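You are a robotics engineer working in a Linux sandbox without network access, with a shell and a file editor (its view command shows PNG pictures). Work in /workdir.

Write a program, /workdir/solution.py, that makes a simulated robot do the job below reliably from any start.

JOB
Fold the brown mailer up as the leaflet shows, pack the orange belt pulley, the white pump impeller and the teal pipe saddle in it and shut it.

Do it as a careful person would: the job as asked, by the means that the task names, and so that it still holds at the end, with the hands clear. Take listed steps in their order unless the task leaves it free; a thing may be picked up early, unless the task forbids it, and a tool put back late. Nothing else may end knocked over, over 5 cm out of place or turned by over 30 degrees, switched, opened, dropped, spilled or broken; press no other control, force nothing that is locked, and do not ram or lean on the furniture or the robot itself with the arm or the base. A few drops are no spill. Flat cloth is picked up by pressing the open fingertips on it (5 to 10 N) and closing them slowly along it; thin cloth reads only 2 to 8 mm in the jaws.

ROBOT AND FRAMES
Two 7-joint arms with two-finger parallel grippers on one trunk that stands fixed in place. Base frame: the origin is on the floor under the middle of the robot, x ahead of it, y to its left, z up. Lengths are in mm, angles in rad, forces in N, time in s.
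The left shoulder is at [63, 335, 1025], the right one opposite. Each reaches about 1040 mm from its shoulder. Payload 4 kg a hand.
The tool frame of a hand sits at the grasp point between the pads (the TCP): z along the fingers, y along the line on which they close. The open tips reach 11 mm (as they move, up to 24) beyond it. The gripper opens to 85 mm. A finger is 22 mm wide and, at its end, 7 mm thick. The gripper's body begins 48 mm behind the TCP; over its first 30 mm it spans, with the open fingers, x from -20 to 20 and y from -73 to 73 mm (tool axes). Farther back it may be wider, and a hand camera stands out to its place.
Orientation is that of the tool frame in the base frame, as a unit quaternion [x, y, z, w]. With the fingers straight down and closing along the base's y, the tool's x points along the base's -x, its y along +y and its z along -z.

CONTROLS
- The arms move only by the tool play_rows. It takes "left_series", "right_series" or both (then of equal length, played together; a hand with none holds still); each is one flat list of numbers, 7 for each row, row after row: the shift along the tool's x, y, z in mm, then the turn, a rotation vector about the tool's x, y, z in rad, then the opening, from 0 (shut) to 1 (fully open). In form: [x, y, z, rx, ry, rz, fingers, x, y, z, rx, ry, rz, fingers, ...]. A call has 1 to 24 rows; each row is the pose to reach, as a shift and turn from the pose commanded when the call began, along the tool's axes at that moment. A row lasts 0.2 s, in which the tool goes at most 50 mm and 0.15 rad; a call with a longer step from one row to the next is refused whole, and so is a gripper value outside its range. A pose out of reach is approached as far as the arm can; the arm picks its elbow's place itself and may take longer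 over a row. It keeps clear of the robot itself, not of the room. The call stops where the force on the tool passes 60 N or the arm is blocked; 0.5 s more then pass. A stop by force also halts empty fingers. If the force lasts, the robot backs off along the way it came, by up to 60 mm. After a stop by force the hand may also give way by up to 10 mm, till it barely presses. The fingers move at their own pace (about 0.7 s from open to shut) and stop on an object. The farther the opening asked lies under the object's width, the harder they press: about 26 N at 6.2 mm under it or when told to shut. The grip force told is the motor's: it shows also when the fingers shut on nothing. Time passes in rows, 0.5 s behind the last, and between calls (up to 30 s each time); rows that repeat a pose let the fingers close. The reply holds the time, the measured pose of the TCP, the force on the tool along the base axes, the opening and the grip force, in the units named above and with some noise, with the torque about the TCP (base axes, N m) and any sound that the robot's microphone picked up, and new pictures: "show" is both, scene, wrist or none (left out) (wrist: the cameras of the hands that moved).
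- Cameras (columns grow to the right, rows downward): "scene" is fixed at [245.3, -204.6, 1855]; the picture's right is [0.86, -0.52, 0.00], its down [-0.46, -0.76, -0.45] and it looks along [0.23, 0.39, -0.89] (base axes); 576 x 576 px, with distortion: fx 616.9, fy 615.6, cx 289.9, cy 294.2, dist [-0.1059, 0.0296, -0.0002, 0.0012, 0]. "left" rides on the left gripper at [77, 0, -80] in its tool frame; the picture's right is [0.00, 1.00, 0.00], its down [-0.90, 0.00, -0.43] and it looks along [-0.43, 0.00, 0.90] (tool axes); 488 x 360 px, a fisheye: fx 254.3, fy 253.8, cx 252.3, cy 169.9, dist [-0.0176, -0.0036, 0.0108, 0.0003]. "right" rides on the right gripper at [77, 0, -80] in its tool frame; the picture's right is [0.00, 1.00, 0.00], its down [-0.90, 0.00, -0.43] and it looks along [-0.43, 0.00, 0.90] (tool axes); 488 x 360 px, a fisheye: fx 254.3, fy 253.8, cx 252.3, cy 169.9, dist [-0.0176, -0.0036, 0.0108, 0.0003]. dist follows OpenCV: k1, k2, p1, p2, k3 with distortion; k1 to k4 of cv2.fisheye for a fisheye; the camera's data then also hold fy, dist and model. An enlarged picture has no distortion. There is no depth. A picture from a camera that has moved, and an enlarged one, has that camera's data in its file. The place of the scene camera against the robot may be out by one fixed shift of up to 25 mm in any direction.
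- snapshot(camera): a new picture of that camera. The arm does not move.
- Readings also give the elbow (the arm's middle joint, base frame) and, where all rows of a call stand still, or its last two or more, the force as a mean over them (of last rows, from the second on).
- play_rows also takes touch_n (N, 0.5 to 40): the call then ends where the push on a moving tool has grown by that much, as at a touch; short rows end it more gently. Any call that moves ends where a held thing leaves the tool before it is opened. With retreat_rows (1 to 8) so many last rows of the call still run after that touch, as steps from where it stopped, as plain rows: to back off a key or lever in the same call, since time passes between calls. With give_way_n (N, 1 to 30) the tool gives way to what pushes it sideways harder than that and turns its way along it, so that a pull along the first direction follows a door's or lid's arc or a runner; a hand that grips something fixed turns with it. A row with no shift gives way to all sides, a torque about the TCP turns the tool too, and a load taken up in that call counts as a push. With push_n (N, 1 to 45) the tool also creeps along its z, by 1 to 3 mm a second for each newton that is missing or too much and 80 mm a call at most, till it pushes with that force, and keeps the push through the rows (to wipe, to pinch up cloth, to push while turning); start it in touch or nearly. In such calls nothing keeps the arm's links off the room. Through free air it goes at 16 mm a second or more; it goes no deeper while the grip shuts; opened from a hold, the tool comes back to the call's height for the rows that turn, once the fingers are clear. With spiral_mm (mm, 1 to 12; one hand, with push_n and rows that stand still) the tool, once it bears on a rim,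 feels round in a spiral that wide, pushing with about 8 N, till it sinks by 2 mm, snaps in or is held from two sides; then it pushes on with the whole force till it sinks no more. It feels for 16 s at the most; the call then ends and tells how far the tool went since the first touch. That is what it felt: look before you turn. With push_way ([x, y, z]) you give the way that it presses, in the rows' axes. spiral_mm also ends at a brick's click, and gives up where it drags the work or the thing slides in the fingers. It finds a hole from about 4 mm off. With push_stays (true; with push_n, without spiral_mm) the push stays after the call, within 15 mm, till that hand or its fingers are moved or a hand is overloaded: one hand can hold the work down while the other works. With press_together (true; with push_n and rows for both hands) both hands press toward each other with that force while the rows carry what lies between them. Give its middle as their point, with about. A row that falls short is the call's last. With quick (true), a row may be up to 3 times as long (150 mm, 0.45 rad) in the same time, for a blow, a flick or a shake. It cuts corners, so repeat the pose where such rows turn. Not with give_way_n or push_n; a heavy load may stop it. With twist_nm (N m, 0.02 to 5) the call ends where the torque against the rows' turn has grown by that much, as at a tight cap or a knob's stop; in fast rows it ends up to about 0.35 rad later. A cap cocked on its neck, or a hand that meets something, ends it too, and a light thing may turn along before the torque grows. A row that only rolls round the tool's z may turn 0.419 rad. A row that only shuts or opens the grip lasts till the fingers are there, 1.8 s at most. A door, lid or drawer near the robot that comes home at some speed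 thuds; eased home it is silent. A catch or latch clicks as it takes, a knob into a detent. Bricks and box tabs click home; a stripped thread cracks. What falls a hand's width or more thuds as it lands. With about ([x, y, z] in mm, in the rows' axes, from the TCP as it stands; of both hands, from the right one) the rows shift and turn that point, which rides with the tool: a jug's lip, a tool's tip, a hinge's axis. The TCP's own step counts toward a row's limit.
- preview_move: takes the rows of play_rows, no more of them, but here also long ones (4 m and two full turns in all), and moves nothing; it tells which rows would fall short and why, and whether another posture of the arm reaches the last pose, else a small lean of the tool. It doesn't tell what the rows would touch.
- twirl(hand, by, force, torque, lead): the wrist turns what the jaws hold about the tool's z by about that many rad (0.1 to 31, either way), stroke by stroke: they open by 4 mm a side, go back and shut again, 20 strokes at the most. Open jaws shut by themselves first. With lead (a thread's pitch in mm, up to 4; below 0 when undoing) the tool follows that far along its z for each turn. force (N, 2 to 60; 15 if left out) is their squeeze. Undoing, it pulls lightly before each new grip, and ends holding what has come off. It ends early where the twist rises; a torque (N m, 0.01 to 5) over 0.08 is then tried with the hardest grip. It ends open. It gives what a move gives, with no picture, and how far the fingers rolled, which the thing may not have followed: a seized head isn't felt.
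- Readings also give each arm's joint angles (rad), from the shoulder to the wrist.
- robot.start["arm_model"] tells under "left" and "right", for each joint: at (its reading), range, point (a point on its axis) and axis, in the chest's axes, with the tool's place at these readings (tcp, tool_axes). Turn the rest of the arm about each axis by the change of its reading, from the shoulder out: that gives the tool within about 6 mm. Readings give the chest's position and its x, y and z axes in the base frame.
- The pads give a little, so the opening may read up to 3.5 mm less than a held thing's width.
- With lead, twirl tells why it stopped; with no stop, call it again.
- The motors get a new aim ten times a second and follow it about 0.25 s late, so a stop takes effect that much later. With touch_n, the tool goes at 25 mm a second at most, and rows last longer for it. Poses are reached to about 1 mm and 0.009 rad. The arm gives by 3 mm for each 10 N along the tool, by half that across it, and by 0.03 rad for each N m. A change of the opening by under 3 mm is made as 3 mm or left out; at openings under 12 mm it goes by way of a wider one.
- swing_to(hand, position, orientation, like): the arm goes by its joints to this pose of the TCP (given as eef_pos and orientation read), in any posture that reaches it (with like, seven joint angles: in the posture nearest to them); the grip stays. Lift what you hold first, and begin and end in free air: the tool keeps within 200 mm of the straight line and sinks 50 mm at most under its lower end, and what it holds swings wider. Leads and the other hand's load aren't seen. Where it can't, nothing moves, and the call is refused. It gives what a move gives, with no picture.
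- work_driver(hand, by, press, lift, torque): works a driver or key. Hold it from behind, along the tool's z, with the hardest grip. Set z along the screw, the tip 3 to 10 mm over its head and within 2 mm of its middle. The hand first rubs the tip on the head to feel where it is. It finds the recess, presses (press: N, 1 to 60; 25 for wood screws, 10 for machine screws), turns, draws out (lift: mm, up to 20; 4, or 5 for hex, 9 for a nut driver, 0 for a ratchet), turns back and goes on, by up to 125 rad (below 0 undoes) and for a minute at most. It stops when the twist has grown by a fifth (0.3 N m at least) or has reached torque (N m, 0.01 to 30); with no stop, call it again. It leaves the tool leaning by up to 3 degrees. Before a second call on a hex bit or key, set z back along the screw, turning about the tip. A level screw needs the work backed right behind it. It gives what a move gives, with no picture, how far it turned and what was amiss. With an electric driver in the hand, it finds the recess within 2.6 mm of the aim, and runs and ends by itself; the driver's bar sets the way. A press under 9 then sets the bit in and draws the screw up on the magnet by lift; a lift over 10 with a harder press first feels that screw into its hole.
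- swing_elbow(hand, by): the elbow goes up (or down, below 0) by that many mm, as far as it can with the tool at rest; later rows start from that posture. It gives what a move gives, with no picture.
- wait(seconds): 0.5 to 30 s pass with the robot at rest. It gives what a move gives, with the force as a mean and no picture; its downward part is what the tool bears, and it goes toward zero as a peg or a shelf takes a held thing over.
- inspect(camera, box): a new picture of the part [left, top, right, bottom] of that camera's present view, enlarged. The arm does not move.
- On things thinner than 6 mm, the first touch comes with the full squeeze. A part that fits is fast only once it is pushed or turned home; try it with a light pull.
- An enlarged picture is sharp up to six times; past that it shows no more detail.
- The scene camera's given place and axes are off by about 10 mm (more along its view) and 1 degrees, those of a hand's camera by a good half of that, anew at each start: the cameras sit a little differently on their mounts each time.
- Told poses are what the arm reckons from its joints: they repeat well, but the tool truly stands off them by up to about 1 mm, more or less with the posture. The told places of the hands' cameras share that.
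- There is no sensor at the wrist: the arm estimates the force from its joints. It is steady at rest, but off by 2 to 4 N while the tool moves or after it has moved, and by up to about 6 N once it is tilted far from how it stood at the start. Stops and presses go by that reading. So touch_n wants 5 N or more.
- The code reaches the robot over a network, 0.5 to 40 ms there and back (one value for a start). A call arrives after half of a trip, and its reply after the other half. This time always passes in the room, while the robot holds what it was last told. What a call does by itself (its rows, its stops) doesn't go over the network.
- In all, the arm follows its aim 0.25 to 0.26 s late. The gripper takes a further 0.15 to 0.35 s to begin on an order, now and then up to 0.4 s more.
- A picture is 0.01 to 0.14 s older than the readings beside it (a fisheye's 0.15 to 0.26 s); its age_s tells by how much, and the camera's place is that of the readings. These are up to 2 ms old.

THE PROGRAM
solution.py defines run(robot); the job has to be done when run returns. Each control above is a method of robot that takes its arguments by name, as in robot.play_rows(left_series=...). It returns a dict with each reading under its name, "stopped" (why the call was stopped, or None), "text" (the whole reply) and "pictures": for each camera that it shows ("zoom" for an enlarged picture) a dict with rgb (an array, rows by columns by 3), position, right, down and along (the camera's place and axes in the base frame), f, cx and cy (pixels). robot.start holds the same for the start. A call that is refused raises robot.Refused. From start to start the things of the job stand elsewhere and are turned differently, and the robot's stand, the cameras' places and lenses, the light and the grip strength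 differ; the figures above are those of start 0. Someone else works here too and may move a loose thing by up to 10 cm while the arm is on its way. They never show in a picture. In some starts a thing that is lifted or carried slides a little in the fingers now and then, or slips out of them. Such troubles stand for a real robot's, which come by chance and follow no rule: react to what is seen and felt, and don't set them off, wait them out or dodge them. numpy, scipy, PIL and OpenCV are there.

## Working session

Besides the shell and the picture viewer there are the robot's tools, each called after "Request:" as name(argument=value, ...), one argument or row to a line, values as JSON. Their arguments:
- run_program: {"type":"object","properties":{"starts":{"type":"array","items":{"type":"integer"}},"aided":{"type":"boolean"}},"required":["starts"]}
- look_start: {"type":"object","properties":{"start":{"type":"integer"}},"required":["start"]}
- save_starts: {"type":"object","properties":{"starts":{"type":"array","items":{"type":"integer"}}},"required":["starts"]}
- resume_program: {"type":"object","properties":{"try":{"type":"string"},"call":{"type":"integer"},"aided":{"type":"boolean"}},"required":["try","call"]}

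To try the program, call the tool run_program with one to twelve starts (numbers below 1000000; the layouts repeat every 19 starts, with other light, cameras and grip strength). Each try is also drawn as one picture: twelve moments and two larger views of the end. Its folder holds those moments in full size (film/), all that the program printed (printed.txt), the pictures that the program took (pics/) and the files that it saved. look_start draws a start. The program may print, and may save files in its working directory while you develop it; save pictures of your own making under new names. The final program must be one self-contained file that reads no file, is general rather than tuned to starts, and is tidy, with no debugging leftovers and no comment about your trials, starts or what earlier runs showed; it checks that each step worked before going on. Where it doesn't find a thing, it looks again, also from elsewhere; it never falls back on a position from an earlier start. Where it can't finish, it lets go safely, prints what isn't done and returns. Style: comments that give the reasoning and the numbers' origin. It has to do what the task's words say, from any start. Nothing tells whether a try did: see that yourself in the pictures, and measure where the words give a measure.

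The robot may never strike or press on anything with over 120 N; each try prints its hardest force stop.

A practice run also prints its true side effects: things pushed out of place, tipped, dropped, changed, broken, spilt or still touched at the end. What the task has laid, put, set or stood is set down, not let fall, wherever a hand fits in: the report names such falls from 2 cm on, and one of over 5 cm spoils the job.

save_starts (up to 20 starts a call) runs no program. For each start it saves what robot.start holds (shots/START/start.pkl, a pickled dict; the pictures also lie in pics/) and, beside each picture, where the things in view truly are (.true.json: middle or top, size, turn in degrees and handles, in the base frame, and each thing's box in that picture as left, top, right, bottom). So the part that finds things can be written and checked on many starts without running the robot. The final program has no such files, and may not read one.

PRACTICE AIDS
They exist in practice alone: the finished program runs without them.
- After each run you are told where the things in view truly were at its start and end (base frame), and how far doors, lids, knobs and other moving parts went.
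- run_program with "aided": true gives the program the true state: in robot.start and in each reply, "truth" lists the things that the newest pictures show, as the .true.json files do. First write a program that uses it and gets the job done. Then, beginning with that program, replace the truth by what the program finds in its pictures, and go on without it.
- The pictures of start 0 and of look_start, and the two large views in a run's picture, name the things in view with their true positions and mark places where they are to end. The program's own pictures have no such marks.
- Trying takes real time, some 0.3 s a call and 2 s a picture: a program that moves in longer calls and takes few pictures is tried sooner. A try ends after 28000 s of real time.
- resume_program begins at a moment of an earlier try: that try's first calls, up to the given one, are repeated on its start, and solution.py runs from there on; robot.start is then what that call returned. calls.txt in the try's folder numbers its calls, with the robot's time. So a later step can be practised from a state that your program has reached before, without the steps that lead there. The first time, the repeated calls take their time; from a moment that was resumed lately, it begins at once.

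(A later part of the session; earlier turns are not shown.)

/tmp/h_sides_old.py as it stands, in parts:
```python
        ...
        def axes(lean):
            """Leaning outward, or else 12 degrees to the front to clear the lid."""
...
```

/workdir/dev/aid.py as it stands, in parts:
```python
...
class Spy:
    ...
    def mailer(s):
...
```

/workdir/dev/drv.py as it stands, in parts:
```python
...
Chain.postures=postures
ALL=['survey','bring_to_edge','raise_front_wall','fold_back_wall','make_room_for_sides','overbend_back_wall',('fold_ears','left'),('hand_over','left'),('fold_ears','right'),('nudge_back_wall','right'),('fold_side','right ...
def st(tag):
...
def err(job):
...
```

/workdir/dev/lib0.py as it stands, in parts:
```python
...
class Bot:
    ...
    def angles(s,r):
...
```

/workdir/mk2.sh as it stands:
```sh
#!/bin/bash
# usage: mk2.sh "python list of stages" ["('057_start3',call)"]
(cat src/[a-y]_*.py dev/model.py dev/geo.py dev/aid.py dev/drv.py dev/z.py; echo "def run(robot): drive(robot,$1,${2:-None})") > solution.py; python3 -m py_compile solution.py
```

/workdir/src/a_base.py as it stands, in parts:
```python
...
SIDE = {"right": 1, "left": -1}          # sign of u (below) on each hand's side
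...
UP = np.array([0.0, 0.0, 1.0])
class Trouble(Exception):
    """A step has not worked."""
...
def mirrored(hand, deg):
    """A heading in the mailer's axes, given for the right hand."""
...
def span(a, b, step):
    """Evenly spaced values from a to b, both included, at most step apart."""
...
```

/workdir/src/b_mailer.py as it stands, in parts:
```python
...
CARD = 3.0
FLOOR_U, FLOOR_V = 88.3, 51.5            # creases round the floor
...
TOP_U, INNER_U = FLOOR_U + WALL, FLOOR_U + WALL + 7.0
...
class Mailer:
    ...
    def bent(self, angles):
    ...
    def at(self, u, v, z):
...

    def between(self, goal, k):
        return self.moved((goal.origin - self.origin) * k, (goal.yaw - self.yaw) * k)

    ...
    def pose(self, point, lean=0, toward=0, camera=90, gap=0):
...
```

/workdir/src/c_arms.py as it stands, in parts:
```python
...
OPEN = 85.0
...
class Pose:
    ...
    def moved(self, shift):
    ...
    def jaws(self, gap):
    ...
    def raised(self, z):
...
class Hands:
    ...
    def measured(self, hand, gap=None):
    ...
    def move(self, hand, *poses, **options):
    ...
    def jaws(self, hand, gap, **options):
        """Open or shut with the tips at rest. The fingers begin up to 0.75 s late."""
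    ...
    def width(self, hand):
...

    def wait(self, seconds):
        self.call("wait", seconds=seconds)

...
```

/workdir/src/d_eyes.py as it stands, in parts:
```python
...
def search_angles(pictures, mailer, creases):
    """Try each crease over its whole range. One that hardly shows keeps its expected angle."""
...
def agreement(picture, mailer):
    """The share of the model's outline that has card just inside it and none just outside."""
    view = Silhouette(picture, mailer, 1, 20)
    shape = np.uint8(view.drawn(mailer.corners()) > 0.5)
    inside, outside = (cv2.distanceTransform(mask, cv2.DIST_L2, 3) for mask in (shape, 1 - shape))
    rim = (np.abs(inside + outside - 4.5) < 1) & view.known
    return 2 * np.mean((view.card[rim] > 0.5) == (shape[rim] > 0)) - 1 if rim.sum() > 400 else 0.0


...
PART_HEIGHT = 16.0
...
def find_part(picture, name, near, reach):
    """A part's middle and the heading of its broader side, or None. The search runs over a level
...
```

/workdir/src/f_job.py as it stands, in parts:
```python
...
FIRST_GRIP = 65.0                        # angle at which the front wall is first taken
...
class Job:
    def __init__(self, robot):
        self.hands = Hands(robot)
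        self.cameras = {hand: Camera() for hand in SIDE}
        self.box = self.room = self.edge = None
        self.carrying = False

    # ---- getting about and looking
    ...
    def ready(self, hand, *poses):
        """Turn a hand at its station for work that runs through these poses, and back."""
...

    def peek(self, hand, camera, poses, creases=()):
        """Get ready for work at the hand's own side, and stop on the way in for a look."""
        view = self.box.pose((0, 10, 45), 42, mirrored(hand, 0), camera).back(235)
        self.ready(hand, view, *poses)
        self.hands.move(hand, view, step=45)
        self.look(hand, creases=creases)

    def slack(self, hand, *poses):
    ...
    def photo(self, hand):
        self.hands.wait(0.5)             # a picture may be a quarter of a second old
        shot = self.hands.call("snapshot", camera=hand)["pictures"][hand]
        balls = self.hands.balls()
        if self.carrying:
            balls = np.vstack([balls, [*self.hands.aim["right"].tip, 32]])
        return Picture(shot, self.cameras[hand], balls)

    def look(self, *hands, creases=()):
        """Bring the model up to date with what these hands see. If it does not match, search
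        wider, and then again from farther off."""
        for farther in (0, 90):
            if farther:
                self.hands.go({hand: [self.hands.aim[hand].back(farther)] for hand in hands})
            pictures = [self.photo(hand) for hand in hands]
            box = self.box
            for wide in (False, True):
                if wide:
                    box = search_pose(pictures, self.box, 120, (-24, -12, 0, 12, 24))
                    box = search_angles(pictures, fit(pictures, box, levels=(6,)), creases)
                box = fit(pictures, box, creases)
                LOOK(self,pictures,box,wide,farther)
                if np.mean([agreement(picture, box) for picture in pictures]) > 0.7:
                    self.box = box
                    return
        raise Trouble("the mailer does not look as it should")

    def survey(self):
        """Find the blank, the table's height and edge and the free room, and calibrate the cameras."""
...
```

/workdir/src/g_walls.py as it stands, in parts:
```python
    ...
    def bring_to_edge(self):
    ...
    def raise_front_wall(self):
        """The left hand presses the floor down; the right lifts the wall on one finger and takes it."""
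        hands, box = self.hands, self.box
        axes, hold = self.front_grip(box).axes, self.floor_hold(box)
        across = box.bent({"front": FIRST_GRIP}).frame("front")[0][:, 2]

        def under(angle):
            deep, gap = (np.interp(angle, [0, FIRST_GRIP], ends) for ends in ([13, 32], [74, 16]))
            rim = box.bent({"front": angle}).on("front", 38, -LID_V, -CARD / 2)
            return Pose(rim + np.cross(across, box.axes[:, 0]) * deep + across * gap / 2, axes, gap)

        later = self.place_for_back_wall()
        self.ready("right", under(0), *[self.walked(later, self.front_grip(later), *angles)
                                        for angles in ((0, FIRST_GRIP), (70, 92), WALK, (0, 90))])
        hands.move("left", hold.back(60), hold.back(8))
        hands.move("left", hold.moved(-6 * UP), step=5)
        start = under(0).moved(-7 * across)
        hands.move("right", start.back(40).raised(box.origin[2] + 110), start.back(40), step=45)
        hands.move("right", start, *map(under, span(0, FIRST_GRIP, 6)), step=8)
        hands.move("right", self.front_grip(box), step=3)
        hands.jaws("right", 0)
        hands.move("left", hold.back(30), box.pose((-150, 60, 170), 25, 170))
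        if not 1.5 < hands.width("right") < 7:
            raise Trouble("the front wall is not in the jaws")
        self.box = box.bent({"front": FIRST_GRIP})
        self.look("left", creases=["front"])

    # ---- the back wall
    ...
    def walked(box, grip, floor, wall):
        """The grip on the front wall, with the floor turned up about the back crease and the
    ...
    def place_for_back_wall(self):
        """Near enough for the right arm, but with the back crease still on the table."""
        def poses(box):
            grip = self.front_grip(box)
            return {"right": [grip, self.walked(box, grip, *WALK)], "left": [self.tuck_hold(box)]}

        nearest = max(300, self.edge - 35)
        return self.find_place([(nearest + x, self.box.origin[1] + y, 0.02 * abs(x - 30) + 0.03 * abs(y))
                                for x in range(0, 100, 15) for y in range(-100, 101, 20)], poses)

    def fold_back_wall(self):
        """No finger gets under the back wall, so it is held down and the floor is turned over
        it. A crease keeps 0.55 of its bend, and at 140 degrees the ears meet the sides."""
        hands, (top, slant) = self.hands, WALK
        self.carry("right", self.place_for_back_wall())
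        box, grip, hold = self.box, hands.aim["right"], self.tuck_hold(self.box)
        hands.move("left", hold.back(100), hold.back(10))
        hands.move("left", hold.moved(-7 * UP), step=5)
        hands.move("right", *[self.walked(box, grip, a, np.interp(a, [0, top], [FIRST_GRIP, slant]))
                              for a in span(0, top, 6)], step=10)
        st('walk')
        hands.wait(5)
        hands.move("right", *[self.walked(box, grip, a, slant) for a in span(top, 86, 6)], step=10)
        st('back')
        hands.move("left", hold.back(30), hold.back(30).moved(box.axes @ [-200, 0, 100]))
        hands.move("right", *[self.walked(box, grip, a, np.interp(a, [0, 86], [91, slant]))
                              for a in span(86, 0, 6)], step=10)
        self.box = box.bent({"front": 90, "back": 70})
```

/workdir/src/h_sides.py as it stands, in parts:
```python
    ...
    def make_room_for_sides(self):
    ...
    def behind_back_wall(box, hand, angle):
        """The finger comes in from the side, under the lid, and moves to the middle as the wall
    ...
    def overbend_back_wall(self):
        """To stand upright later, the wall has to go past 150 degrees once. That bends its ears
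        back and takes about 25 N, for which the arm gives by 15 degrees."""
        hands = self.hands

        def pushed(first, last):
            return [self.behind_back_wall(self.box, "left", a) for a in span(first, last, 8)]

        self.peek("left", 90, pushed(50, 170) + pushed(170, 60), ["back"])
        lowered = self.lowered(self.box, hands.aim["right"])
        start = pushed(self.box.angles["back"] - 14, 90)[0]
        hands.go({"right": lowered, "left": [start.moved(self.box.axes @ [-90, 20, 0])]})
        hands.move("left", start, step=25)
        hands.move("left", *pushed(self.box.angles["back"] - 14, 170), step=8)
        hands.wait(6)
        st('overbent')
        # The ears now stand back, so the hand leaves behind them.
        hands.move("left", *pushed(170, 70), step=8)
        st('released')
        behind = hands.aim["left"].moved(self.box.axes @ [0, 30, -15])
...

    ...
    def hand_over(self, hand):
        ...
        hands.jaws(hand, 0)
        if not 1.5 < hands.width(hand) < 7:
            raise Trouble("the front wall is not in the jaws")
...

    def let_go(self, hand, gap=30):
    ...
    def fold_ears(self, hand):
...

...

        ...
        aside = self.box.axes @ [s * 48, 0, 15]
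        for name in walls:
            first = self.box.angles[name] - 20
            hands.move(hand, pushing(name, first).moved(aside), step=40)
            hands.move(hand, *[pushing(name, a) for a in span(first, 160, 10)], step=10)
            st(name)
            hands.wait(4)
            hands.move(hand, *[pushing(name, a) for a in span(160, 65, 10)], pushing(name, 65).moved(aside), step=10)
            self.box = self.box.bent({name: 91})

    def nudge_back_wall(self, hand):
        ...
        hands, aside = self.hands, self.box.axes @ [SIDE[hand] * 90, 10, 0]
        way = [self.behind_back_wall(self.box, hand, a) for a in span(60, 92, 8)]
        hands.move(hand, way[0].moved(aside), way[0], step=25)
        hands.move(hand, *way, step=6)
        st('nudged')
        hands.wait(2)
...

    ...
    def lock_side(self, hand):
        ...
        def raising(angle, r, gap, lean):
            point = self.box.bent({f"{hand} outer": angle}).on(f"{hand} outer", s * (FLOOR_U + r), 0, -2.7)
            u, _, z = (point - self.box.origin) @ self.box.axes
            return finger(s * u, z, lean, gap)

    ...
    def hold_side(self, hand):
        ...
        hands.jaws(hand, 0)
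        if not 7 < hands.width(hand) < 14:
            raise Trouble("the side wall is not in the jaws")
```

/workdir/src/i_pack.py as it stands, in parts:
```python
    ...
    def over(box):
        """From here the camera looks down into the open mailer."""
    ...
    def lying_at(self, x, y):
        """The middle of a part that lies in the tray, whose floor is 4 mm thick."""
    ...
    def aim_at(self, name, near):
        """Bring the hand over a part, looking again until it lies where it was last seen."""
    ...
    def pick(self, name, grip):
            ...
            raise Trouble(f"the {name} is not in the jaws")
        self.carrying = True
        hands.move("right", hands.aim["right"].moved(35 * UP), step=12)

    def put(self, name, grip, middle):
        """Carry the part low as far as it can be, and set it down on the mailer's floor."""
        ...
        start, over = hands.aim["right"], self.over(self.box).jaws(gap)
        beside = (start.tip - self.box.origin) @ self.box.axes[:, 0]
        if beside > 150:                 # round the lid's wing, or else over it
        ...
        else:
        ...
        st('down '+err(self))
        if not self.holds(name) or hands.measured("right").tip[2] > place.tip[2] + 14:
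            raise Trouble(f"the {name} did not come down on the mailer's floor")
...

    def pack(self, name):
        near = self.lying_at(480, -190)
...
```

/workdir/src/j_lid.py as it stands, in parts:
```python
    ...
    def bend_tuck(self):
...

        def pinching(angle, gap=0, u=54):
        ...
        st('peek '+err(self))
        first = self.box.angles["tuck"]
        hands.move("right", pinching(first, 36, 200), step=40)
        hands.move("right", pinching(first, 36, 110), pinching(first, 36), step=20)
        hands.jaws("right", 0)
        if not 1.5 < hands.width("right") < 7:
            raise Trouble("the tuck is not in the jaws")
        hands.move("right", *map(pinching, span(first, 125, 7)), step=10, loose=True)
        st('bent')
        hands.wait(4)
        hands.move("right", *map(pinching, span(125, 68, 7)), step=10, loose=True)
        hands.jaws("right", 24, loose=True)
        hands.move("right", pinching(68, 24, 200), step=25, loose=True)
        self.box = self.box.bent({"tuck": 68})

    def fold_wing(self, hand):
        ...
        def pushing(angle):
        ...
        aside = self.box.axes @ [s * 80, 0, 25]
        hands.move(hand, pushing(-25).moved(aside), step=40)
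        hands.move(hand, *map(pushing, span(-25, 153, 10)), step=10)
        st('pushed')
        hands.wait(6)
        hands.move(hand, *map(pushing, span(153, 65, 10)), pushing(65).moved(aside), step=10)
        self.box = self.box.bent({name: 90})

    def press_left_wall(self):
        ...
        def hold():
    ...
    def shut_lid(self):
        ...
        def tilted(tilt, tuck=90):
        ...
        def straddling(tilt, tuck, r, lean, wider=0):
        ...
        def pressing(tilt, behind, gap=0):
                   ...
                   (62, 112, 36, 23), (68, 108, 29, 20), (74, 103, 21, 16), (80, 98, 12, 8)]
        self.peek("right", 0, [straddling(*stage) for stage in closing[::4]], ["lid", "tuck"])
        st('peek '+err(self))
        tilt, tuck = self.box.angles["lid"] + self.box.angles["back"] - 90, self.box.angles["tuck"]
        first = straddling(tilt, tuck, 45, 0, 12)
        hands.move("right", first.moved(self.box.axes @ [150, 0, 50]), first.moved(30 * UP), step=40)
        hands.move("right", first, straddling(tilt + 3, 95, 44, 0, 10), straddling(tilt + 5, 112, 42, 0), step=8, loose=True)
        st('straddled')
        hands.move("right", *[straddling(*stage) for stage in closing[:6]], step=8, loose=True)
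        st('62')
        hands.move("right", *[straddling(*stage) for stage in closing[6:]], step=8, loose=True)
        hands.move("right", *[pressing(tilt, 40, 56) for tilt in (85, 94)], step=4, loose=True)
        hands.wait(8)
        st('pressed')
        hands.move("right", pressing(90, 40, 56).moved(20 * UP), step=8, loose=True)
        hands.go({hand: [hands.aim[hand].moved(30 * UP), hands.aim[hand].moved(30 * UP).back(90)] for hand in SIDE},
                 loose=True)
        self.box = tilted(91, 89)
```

```bash
cd /workdir && cat dev/t19.py dev/t23.py dev/load.py; ls runs | tail -22
```

```text
exec(open('dev/pk.py').read())
np.set_printoptions(precision=2)
class H: chains={h:Chain(MODEL,h) for h in SIDE}
def job(run,n):
    j=Job.__new__(Job); j.__dict__.update(state(run,n)); j.hands=H; return j
if __name__=='__main__':
  for run in ('073_start41','073_start38','073_start39'):
    j=job(run,60); box=j.box; grip=j.front_grip(box); c=H.chains['right']
    print(run,c.wrist(Pose(box.at(38,-107,-10),grip.axes,50)))
    for goal in (box,j.square_at(360,box.origin[1]),j.square_at(320,box.origin[1])):
        g2=j.front_grip(goal)
        poses=[j.station('right',grip.axes,50),grip,g2,j.walked(goal,g2,70,90),j.walked(goal,g2,*WALK),j.walked(goal,g2,86,118),j.walked(goal,g2,0,90)]
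        print(goal.origin,'%.0f'%j.slack('right',*poses),np.array([c.margin(c.posture(poses[0],s),poses) for s in (-35,-20,-5,10,25,45,65,85)]))
  P,c=pictures('073_start42'); S=state('073_start42',41); mailer=S['box']; y=120
  for p in P[:8]:
    xs=np.arange(mailer.origin[0]+60,100,-1.0)
    bright,warm,clear=p.sample(grid(xs,np.arange(y-200,y+200,5.0),740),p.bright,p.warm,p.clear)
    print([ (int(x),int(bright[i,70]),round(float(warm[i,70]),2),int(clear[i,70])) for i,x in enumerate(xs) if 280<x<320 and i%6==0])
s_=open('dev/t19.py').read(); exec(s_[:s_.index("if __name__")])
for run in ('073_start41','073_start38','073_start39','073_start42'):
    j=job(run,60 if '42' not in run else 72); box=j.box; c=H.chains['right']; later=j.place_for_back_wall()
    poses=[j.station('right',j.front_grip(box).axes,74),j.front_grip(box)]+[j.walked(later,j.front_grip(later),*a) for a in ((0,65),(70,92),WALK,(0,90))]
    print(run,later.origin,np.array([c.margin(c.posture(poses[0],s),poses) for s in (-35,-20,-5,10,25,45,65,85)]))
import glob
exec(compile(''.join(open(f).read() for f in sorted(glob.glob('src/[a-y]_*.py'))+['dev/model.py','dev/geo.py']),'src','exec'))
import pickle,json,time,sys
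np.set_printoptions(precision=1, suppress=True, linewidth=200)
063_start29
064_start29
065_start29
066_start29
067_start29
068_start29
069_start29
070_start29
071_start29
072_start29
073_start38
073_start39
073_start40
073_start41
073_start42
074_start39
075_start45
075_start46
075_start47
075_start57
075_start58
075_start59
```

```bash
cd /workdir && grep -hE "in box|near |gripped|down " runs/07[35]_start{42,57,58,46,47}/log.txt 2>/dev/null | sed -E 's/\|.*\| R/| R/; s/ L\[.*//; s/ \{.*\}//' | cut -c1-150 | awk '/in box/||NR<13'; python3 - <<'E'
import json,glob
for s in sorted(glob.glob('shots/*'),key=lambda s:int(s.split('/')[1]))[:19]:
    T={}
    for f in glob.glob(s+'/pics/*.true.json')+glob.glob(s+'/*.true.json'):
        d=json.load(open(f)); d=d if isinstance(d,list) else d.get('things',d)
        for t in d: T[t['name']]=t
    print(s,{k.split()[-1]:[int(x) for x in v.get('centre',v.get('top',[0,0]))[:2]] for k,v in T.items() if 'mailer ' not in k})
E
```

```text
#235 near [-1.   1.  -0.4] 97 | R[492,128,100] d[-1,-1,0] f[0,-1,2] g85
#238 gripped | R[470,92,11] d[-1,-1,0] f[-1,-1,0] g46
#244 down err [-1.3, 0.9, -0.4] -0.4 | R[36,13,21] d[0,-2,2] f[0,-2,2] g46
#248 in box [40.7 15.4 11. ] true [39.3 16.3 11. ] | R[-1,4,152] d[0,-2,2] f[0,-1,2] g85
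#258 near [-2.5  2.8 -0.4] 277 | R[422,135,99] d[0,0,0] f[1,0,2] g85
#261 gripped | R[399,102,10] d[0,0,-1] f[-1,-1,0] g48
#267 down err [-1.2, 0.6, -0.4] -0.3 | R[-37,15,21] d[1,0,1] f[-1,-1,2] g48
#271 in box [-39.8  15.7  11. ] true [-39.7  19.7  11. ] | R[1,5,149] d[1,0,0] f[0,-2,1] g85
#281 near [-0.1  0.8 -0.4] 269 | R[380,107,100] d[0,0,0] f[1,-2,1] g85
#284 gripped | R[338,114,12] d[0,0,1] f[0,-1,1] g52
#291 down err [-0.5, 0.8, -0.4] -0.4 | R[-1,-20,11] d[0,1,0] f[-1,-2,1] g52
#295 in box [ -1.3 -25.2  11. ] true [ -1.4 -23.   11. ] | R[0,7,151] d[0,1,1] f[-2,-1,0] g85
#227 in box [38.8 16.7 11. ] true [38. 16. 11.] | R[-1,5,151] d[0,0,2] f[-1,0,0] g85
#250 in box [-42.6  15.6  11. ] true [-43.  19.  11.] | R[-1,5,151] d[0,0,1] f[-1,0,0] g85
#274 in box [ -1.  -19.3  11. ] true [ -1. -18.  11.] | R[0,5,150] d[1,0,0] f[0,-1,0] g85
#225 in box [41.7 15.4 11. ] true [41. 16. 11.] | R[0,6,148] d[0,0,-2] f[0,2,0] g85
#248 in box [-40.1  18.1  11. ] true [-41.  21.  11.] | R[0,7,150] d[0,1,0] f[-1,1,2] g85
#271 in box [  0.2 -16.8  11. ] true [ -0. -16.  11.] | R[0,7,151] d[0,1,1] f[-1,2,2] g85
#225 in box [41.1 14.9 11. ] true [41. 16. 11.] | R[-1,4,151] d[0,-1,1] f[0,0,0] g85
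#248 in box [-40.3  13.7  11. ] true [-42.  19.  11.] | R[0,7,152] d[1,1,2] f[1,2,0] g85
#271 in box [ -1.2 -23.   11. ] true [ -1. -23.  11.] | R[0,6,151] d[0,1,1] f[1,0,0] g85
#237 in box [39.6 16.6 11. ] true [39. 18. 11.] | R[0,5,150] d[0,-1,1] f[1,0,2] g85
#260 in box [-39.2  16.9  11. ] true [-41.  21.  11.] | R[0,6,150] d[0,0,0] f[1,1,0] g85
#283 in box [  0.4 -26.8  11. ] true [  1. -25.  11.] | R[1,6,149] d[0,1,0] f[1,-1,1] g85
shots/0 {'mailer': [462, 342], 'pulley': [661, -88], 'impeller': [592, -99], 'saddle': [524, -110]}
shots/1 {'mailer': [349, 47], 'pulley': [374, -289], 'impeller': [431, -249], 'saddle': [489, -210], 'tray': [431, -249]}
shots/2 {'mailer': [477, 189], 'pulley': [555, -273], 'impeller': [604, -223], 'saddle': [652, -173]}
shots/3 {'mailer': [453, 190], 'pulley': [531, -239], 'impeller': [526, -169], 'saddle': [522, -100]}
shots/4 {'mailer': [456, 70], 'pulley': [583, -349], 'impeller': [592, -279], 'saddle': [601, -211], 'tray': [592, -279]}
shots/5 {'mailer': [444, 212], 'pulley': [442, -139], 'impeller': [512, -146], 'saddle': [581, -152], 'tray': [512, -146]}
shots/6 {'mailer': [447, 66], 'pulley': [626, -198], 'impeller': [576, -248], 'saddle': [527, -296], 'tray': [576, -248]}
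shots/7 {'mailer': [454, 176], 'pulley': [704, -168], 'impeller': [634, -171], 'saddle': [565, -173], 'tray': [634, -171]}
shots/8 {'mailer': [390, 113], 'pulley': [398, -281], 'impeller': [346, -234], 'saddle': [295, -187], 'tray': [346, -234]}
shots/9 {'mailer': [430, 183], 'pulley': [416, -165], 'impeller': [410, -96], 'saddle': [403, -26], 'tray': [410, -96]}
shots/10 {'mailer': [385, 143], 'pulley': [521, -115], 'impeller': [530, -185], 'saddle': [539, -254]}
shots/11 {'mailer': [450, 6], 'pulley': [614, -311], 'impeller': [545, -309], 'saddle': [475, -307], 'tray': [545, -309]}
shots/12 {'mailer': [453, 98], 'pulley': [599, -322], 'impeller': [570, -259], 'saddle': [541, -196], 'tray': [570, -259]}
shots/13 {'mailer': [502, 78], 'pulley': [444, -357], 'impeller': [481, -298], 'saddle': [518, -239]}
shots/14 {'mailer': [416, 256], 'pulley': [597, -94], 'impeller': [632, -155], 'saddle': [667, -215], 'tray': [632, -155]}
shots/15 {'mailer': [479, 160], 'pulley': [561, -141], 'impeller': [631, -139], 'saddle': [701, -137], 'tray': [631, -139]}
shots/16 {'mailer': [432, 213], 'pulley': [469, -156], 'impeller': [538, -169], 'saddle': [606, -183], 'tray': [538, -169]}
shots/17 {'mailer': [423, 126], 'pulley': [446, -186], 'impeller': [516, -186], 'saddle': [585, -185]}
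shots/18 {'mailer': [419, 194], 'pulley': [502, -338], 'impeller': [516, -270], 'saddle': [530, -202]}
```

```bash
cd /workdir && cp -r src src_bak8 && python3 - <<'E'
import re
def sub(f,a,b,n=1):
    s=open(f).read(); assert s.count(a)>=1,(f,a); assert n!=1 or s.count(a)==1,(f,a,s.count(a)); open(f,'w').write(s.replace(a,b))
f='src/d_eyes.py'
sub(f,'''    """The share of the model's outline that has card just inside it and none just outside."""
''','''    """1 if the model covers just the card and has it inside its outline all round; 0 by chance."""
''')
sub(f,'''    return 2 * np.mean((view.card[rim] > 0.5) == (shape[rim] > 0)) - 1 if rim.sum() > 400 else 0.0
''','''    if rim.sum() < 400:
        return 0.0
    same = (view.card > 0.5) == (shape > 0)
    return min(2 * same[rim].mean() - 1, same[view.known & ((view.card > 0.5) | (shape > 0))].mean())
''')
f='src/f_job.py'
sub(f,'''        self.box = self.room = self.edge = None
        self.carrying = False
''','''        self.box = self.room = self.edge = None
        self.taken_from = None           # the grip on the part that is being carried
''')
sub(f,'''    def peek(self, hand, camera, poses, creases=()):
        """Get ready for work at the hand's own side, and stop on the way in for a look."""
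        view = self.box.pose((0, 10, 45), 42, mirrored(hand, 0), camera).back(235)
        self.ready(hand, view, *poses)
        self.hands.move(hand, view, step=45)
        self.look(hand, creases=creases)
''','''    def view(self, hand, camera):
        """From here a hand sees the whole mailer, at a slant that shows how its flaps stand."""
        return self.box.pose((0, 10, 45), 42, mirrored(hand, 0), camera).back(235)

    def peek(self, hand, camera, poses, creases=()):
        """Get ready for work at the hand's own side, and stop on the way in for a look."""
        self.ready(hand, self.view(hand, camera), *poses)
        self.hands.move(hand, self.view(hand, camera), step=45)
        self.look(hand, creases=creases)

    def until_folded(self, hand, camera, creases, least):
        """Repeat a loop's body till its creases are seen to have kept at least so many degrees."""
        for _ in range(3):
            yield
            self.hands.move(hand, self.view(hand, camera), step=45)
            pictures = self.look(hand, creases=creases)
            self.box = search_angles(pictures, self.box, creases)
            st('kept '+err(self))
            if min(self.box.angles[name] for name in creases) > least:
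                return
        raise Trouble(f"the {' or the '.join(creases)} does not stay folded")
''')
sub(f,"        if self.carrying:\n","        if self.taken_from:\n")
sub(f,'''> 0.7:
                    self.box = box
                    return
''','''> 0.75:
                    self.box = box
                    return pictures
''')
f='src/g_walls.py'
sub(f,'''        """The left hand presses the floor down; the right lifts the wall on one finger and takes it."""
''','''        """The left hand presses the floor down; the right lifts the wall on one finger and takes
        it. True if it is in the jaws."""
''')
sub(f,'''        if not 1.5 < hands.width("right") < 7:
            raise Trouble("the front wall is not in the jaws")
        self.box = box.bent({"front": FIRST_GRIP})
        self.look("left", creases=["front"])
''','''        held = hands.holds_card("right")
        if held:
            self.box = box.bent({"front": FIRST_GRIP})
        else:
            self.let_go("right")
        self.look("left", creases=["front"])
        return held

    def take_front_wall(self):
        for _ in range(3):
            self.bring_to_edge()
            if self.raise_front_wall():
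                return
        raise Trouble("the front wall is not in the jaws")
''')
sub(f,"self.edge - 35)","self.edge - 10)")
sub(f,'''        hands.move("right", *[self.walked(box, grip, a, slant) for a in span(top, 86, 6)], step=10)
        st('back')
        hands.move("left", hold.back(30), hold.back(30).moved(box.axes @ [-200, 0, 100]))
        hands.move("right", *[self.walked(box, grip, a, np.interp(a, [0, 86], [91, slant]))
                              for a in span(86, 0, 6)], step=10)
''','''        # The left hand lets go once the floor is well past upright, and cannot tip back again.
        back = [self.walked(box, grip, a, np.interp(a, [0, 68, 92], [91, 102, slant])) for a in range(132, -1, -6)]
        hands.move("right", *back[:11], step=10)
        st('back')
        hands.move("left", hold.back(30), hold.back(30).moved(box.axes @ [-200, 0, 100]))
        hands.move("right", *back[11:], step=10)
''')
f='src/c_arms.py'
sub(f,'''    def wait(self, seconds):''','''    def holds_card(self, hand, thickness=CARD):
        """The pads give a little, and a flap that lies aslant keeps them apart."""
        return -3 + CARD / thickness * 1.5 < self.width(hand) - thickness < 4

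    def wait(self, seconds):''')
sub(f,"-3 + CARD / thickness * 1.5 < self.width(hand) - thickness < 4","0.6 * thickness - 0.3 < self.width(hand) < thickness + 4")
f='src/h_sides.py'
sub(f,'''        if not 1.5 < hands.width(hand) < 7:''','''        if not hands.holds_card(hand):''')
sub(f,'''        if not 7 < hands.width(hand) < 14:''','''        if not hands.holds_card(hand, INNER_U - TOP_U + CARD):''')
sub(f,'''        lowered = self.lowered(self.box, hands.aim["right"])
''','''        if self.box.angles["back"] < 45:
            raise Trouble("the back wall has not come up")
        lowered = self.lowered(self.box, hands.aim["right"])
''')
sub(f,'''        for name in walls:
            first = self.box.angles[name] - 20
            hands.move(hand, pushing(name, first).moved(aside), step=40)
            hands.move(hand, *[pushing(name, a) for a in span(first, 160, 10)], step=10)
            st(name)
            hands.wait(4)
            hands.move(hand, *[pushing(name, a) for a in span(160, 65, 10)], pushing(name, 65).moved(aside), step=10)
            self.box = self.box.bent({name: 91})
''','''        for _ in self.until_folded(hand, 90, list(walls), 60):
            for name in walls:
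                first = min(self.box.angles[name], 20) - 20
                hands.move(hand, pushing(name, first).moved(aside), step=40)
                hands.move(hand, *[pushing(name, a) for a in span(first, 160, 10)], step=10)
                hands.wait(4)
                hands.move(hand, *[pushing(name, a) for a in span(160, 65, 10)],
                           pushing(name, 65).moved(aside), step=10)
                self.box = self.box.bent({name: 91})
''')
sub(f,'''        way = [self.behind_back_wall(self.box, hand, a) for a in span(60, 92, 8)]
        hands.move(hand, way[0].moved(aside), way[0], step=25)
''','''        way = [self.behind_back_wall(self.box, hand, a) for a in span(60, 92, 8)]
        hands.move(hand, self.box.pose((SIDE[hand] * 180, 10, 50), 55, mirrored(hand, 0), 90),
                   way[0].moved(aside), way[0], step=25)
''')
f='src/j_lid.py'
sub(f,'''        first = self.box.angles["tuck"]
        hands.move("right", pinching(first, 36, 200), step=40)
        hands.move("right", pinching(first, 36, 110), pinching(first, 36), step=20)
        hands.jaws("right", 0)
        if not 1.5 < hands.width("right") < 7:
            raise Trouble("the tuck is not in the jaws")
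        hands.move("right", *map(pinching, span(first, 125, 7)), step=10, loose=True)
        st('bent')
        hands.wait(4)
        hands.move("right", *map(pinching, span(125, 68, 7)), step=10, loose=True)
        hands.jaws("right", 24, loose=True)
        hands.move("right", pinching(68, 24, 200), step=25, loose=True)
        self.box = self.box.bent({"tuck": 68})
''','''        for _ in self.until_folded("right", 90, ["lid", "tuck"][1:], 50):
            angle = self.box.angles["tuck"]
            hands.move("right", pinching(angle, 36, 200), step=40)
            hands.move("right", pinching(angle, 36, 110), pinching(angle, 36), step=20)
            hands.jaws("right", 0)
            if hands.holds_card("right"):
                hands.move("right", *map(pinching, span(angle, 125, 7)), step=10, loose=True)
                hands.wait(4)
                angle = 68
                hands.move("right", *map(pinching, span(125, angle, 7)), step=10, loose=True)
            hands.jaws("right", 24, loose=True)
            hands.move("right", pinching(angle, 24, 200), step=25, loose=True)
            self.box = self.box.bent({"tuck": angle})
'''.replace('["lid", "tuck"][1:]','["tuck"]'))
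sub(f,'''        hands.move(hand, pushing(-25).moved(aside), step=40)
        hands.move(hand, *map(pushing, span(-25, 153, 10)), step=10)
        st('pushed')
        hands.wait(6)
        hands.move(hand, *map(pushing, span(153, 65, 10)), pushing(65).moved(aside), step=10)
        self.box = self.box.bent({name: 90})
''','''        for _ in self.until_folded(hand, 90, [name], 60):
            hands.move(hand, pushing(-25).moved(aside), step=40)
            hands.move(hand, *map(pushing, span(-25, 153, 10)), step=10)
            hands.wait(6)
            hands.move(hand, *map(pushing, span(153, 65, 10)), pushing(65).moved(aside), step=10)
            self.box = self.box.bent({name: 90})
''')
f='src/i_pack.py'
sub(f,"        self.carrying = True\n",'        self.taken_from = hands.aim["right"]\n')
sub(f,"        self.carrying = False\n",'        self.taken_from = None\n')
sub(f,"place.tip[2] + 14:","place.tip[2] + PART_HEIGHT + 8:")
s=open(f).read(); s=s[:s.index("    def pack(self, name):")]
s+='''    def empty_hand(self):
        """Take a part that is still in the jaws back to where it lay, and open them."""
        hands, high = self.hands, self.box.origin[2] + 270
        if self.taken_from and hands.width("right") > self.taken_from.gap + 4:
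            hands.move("right", hands.aim["right"].back(70), hands.aim["right"].back(70).raised(high),
                       self.taken_from.raised(high), self.taken_from.moved(35 * UP), roughly=True)
            hands.move("right", self.taken_from, step=5, touch_n=10, roughly=True)
        self.taken_from = None
        hands.jaws("right", min(OPEN, hands.width("right") + 12), loose=True)
        hands.move("right", hands.aim["right"].back(110), loose=True, roughly=True)

    def in_mailer(self, middle):
        return np.all(np.abs((middle - self.box.origin) @ self.box.axes[:, :2]) < [FLOOR_U, FLOOR_V])

    def pack(self, name):
        """A part that is missed, or slips out of the fingers, is looked for again. It may have
        fallen into the mailer."""
        near = self.lying_at(480, -190)
        for _ in range(6):
            grip, near = self.aim_at(name, near)
            try:
                if not grip:
                    break
                self.pick(name, grip)
                self.put(name, grip, near)
                break
            except Trouble as trouble:
                print(f"{name}: {trouble}; trying again")
                st('RETRY '+str(trouble))
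                if self.taken_from:
                    near = self.lying_at(*self.hands.measured("right").tip[:2])
                self.empty_hand()
        else:
            raise Trouble(f"the {name} was lost again and again")
        part = find_part(self.photo("right"), name, self.box.at(0, 0, CARD + PART_HEIGHT / 2), 70)
        m=SPY.mailer(); st('in box %s true %s'%(part and ((part[0]-self.box.origin)@self.box.axes), (SPY.T[name]['centre']-m.origin)@m.axes))
'''
open(f,'w').write(s)
E
grep -n "carrying" src/*.py dev/drv.py; grep -h "hold_side\|take_side" runs/075*/log.txt | grep -o "g[0-9]* " | sort | uniq -c
```

```text
     12 g10 
      4 g3 
      4 g85 
      4 g9 
```

```bash
cd /workdir && python3 - <<'E'
def sub(f,a,b,n=1):
    s=open(f).read(); assert s.count(a)==1,(f,a,s.count(a)); open(f,'w').write(s.replace(a,b))
f='src/i_pack.py'
s=open(f).read(); s=s[:s.index("    def in_mailer(self, middle):")]
s+='''    def seen_in_mailer(self, name):
        """Look down into the mailer. The part's (u, v), if it lies there."""
        self.hands.move("right", self.over(self.box))
        part = find_part(self.photo("right"), name, self.box.at(0, 0, CARD + PART_HEIGHT / 2), 70)
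        place = part and tuple(self.box.local(part[0])[:2])
        m=SPY.mailer(); st('in box %s true %s'%(place and np.array(place), (SPY.T[name]['centre']-m.origin)@m.axes))
        return place if place and abs(place[0]) < FLOOR_U and abs(place[1]) < FLOOR_V else None

    def pack(self, name):
        """A part that is missed, or slips out of the fingers, is looked for again. It may have
        fallen into the mailer."""
        near = self.lying_at(480, -190)
        for _ in range(6):
            grip, near = self.aim_at(name, near)
            try:
                self.pick(name, grip)
                self.put(name, grip, near)
                felt = True
            except Trouble as trouble:
                print(f"{name}: {trouble}")
                st('RETRY '+str(trouble))
                felt, near = False, self.lying_at(*self.hands.measured("right").tip[:2])
                self.empty_hand()
                self.ready("right", self.over(self.box))
            place = self.seen_in_mailer(name)
            if felt or place:
                return
        raise Trouble(f"the {name} was lost again and again")
'''
open(f,'w').write(s)
sub('src/b_mailer.py','''    def between(self, goal, k):''','''    def local(self, point):
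        return (point - self.origin) @ self.axes

    def between(self, goal, k):''')
sub('src/i_pack.py',"(start.tip - self.box.origin) @ self.box.axes[:, 0]","self.box.local(start.tip)[0]")
sub('src/h_sides.py',"(point - self.box.origin) @ self.box.axes","self.box.local(point)")
f='src/j_lid.py'
s=open(f).read(); s=s[:s.index("        self.peek(\"right\", 0, [straddling")]
s+='''        self.peek("right", 0, [straddling(*stage) for stage in closing[::4]], ["lid", "tuck"])
        st('peek '+err(self))
        for _ in range(3):
            tilt = self.lid_tilt()
            if tilt < 60:
                first = straddling(tilt, self.box.angles["tuck"], 45, np.interp(tilt, [20, 56], [0, 23]), 12)
                hands.move("right", first.moved(self.box.axes @ [150, 0, 50]), first.moved(30 * UP), step=40)
                stages = [(tilt + 3, 95, 44, 0, 10), (tilt + 5, 112, 42, 0)] if tilt < 15 else []
                stages += [stage for stage in closing if stage[0] > tilt]
                hands.move("right", first, *[straddling(*stage) for stage in stages], step=8, loose=True)
            else:
                hands.move("right", pressing(tilt, 40, 56).moved(40 * UP), pressing(tilt, 40, 56), step=15)
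            hands.move("right", *[pressing(tilt, 40, 56) for tilt in (85, 94)], step=4, loose=True)
            hands.wait(8)
            st('pressed')
            hands.move("right", pressing(90, 40, 56).moved(20 * UP), step=8, loose=True)
            hands.move("right", self.view("right", 0), loose=True)
            hands.wait(4)
            self.box = tilted(91, 89)
            self.look("right", creases=["lid", "tuck"])
            st('shut? '+err(self))
            if self.lid_tilt() > 86 and self.box.angles["tuck"] > 75:
                break
        else:
            raise Trouble("the lid does not stay shut")
        hands.move("left", hands.aim["left"].moved(30 * UP), hands.aim["left"].moved(30 * UP).back(90), loose=True)

    def lid_tilt(self):
        """0 upright, 90 shut."""
        return self.box.angles["lid"] + self.box.angles["back"] - 90

    # ---- the whole job

    def fold_front_and_back(self):
        self.survey()
        self.take_front_wall()
        self.fold_back_wall()
        self.make_room_for_sides()
        self.overbend_back_wall()
'''
s=s[:s.index("\n    # ---- the whole job")]
open(f,'w').write(s)
sub('dev/drv.py',"'bring_to_edge','raise_front_wall'","'take_front_wall'")
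sub('dev/drv.py',"'shut_lid']","'shut_lid',('retire','left'),('retire','right')]")
E
./mk2.sh ALL && echo ok
```

```text
ok
```

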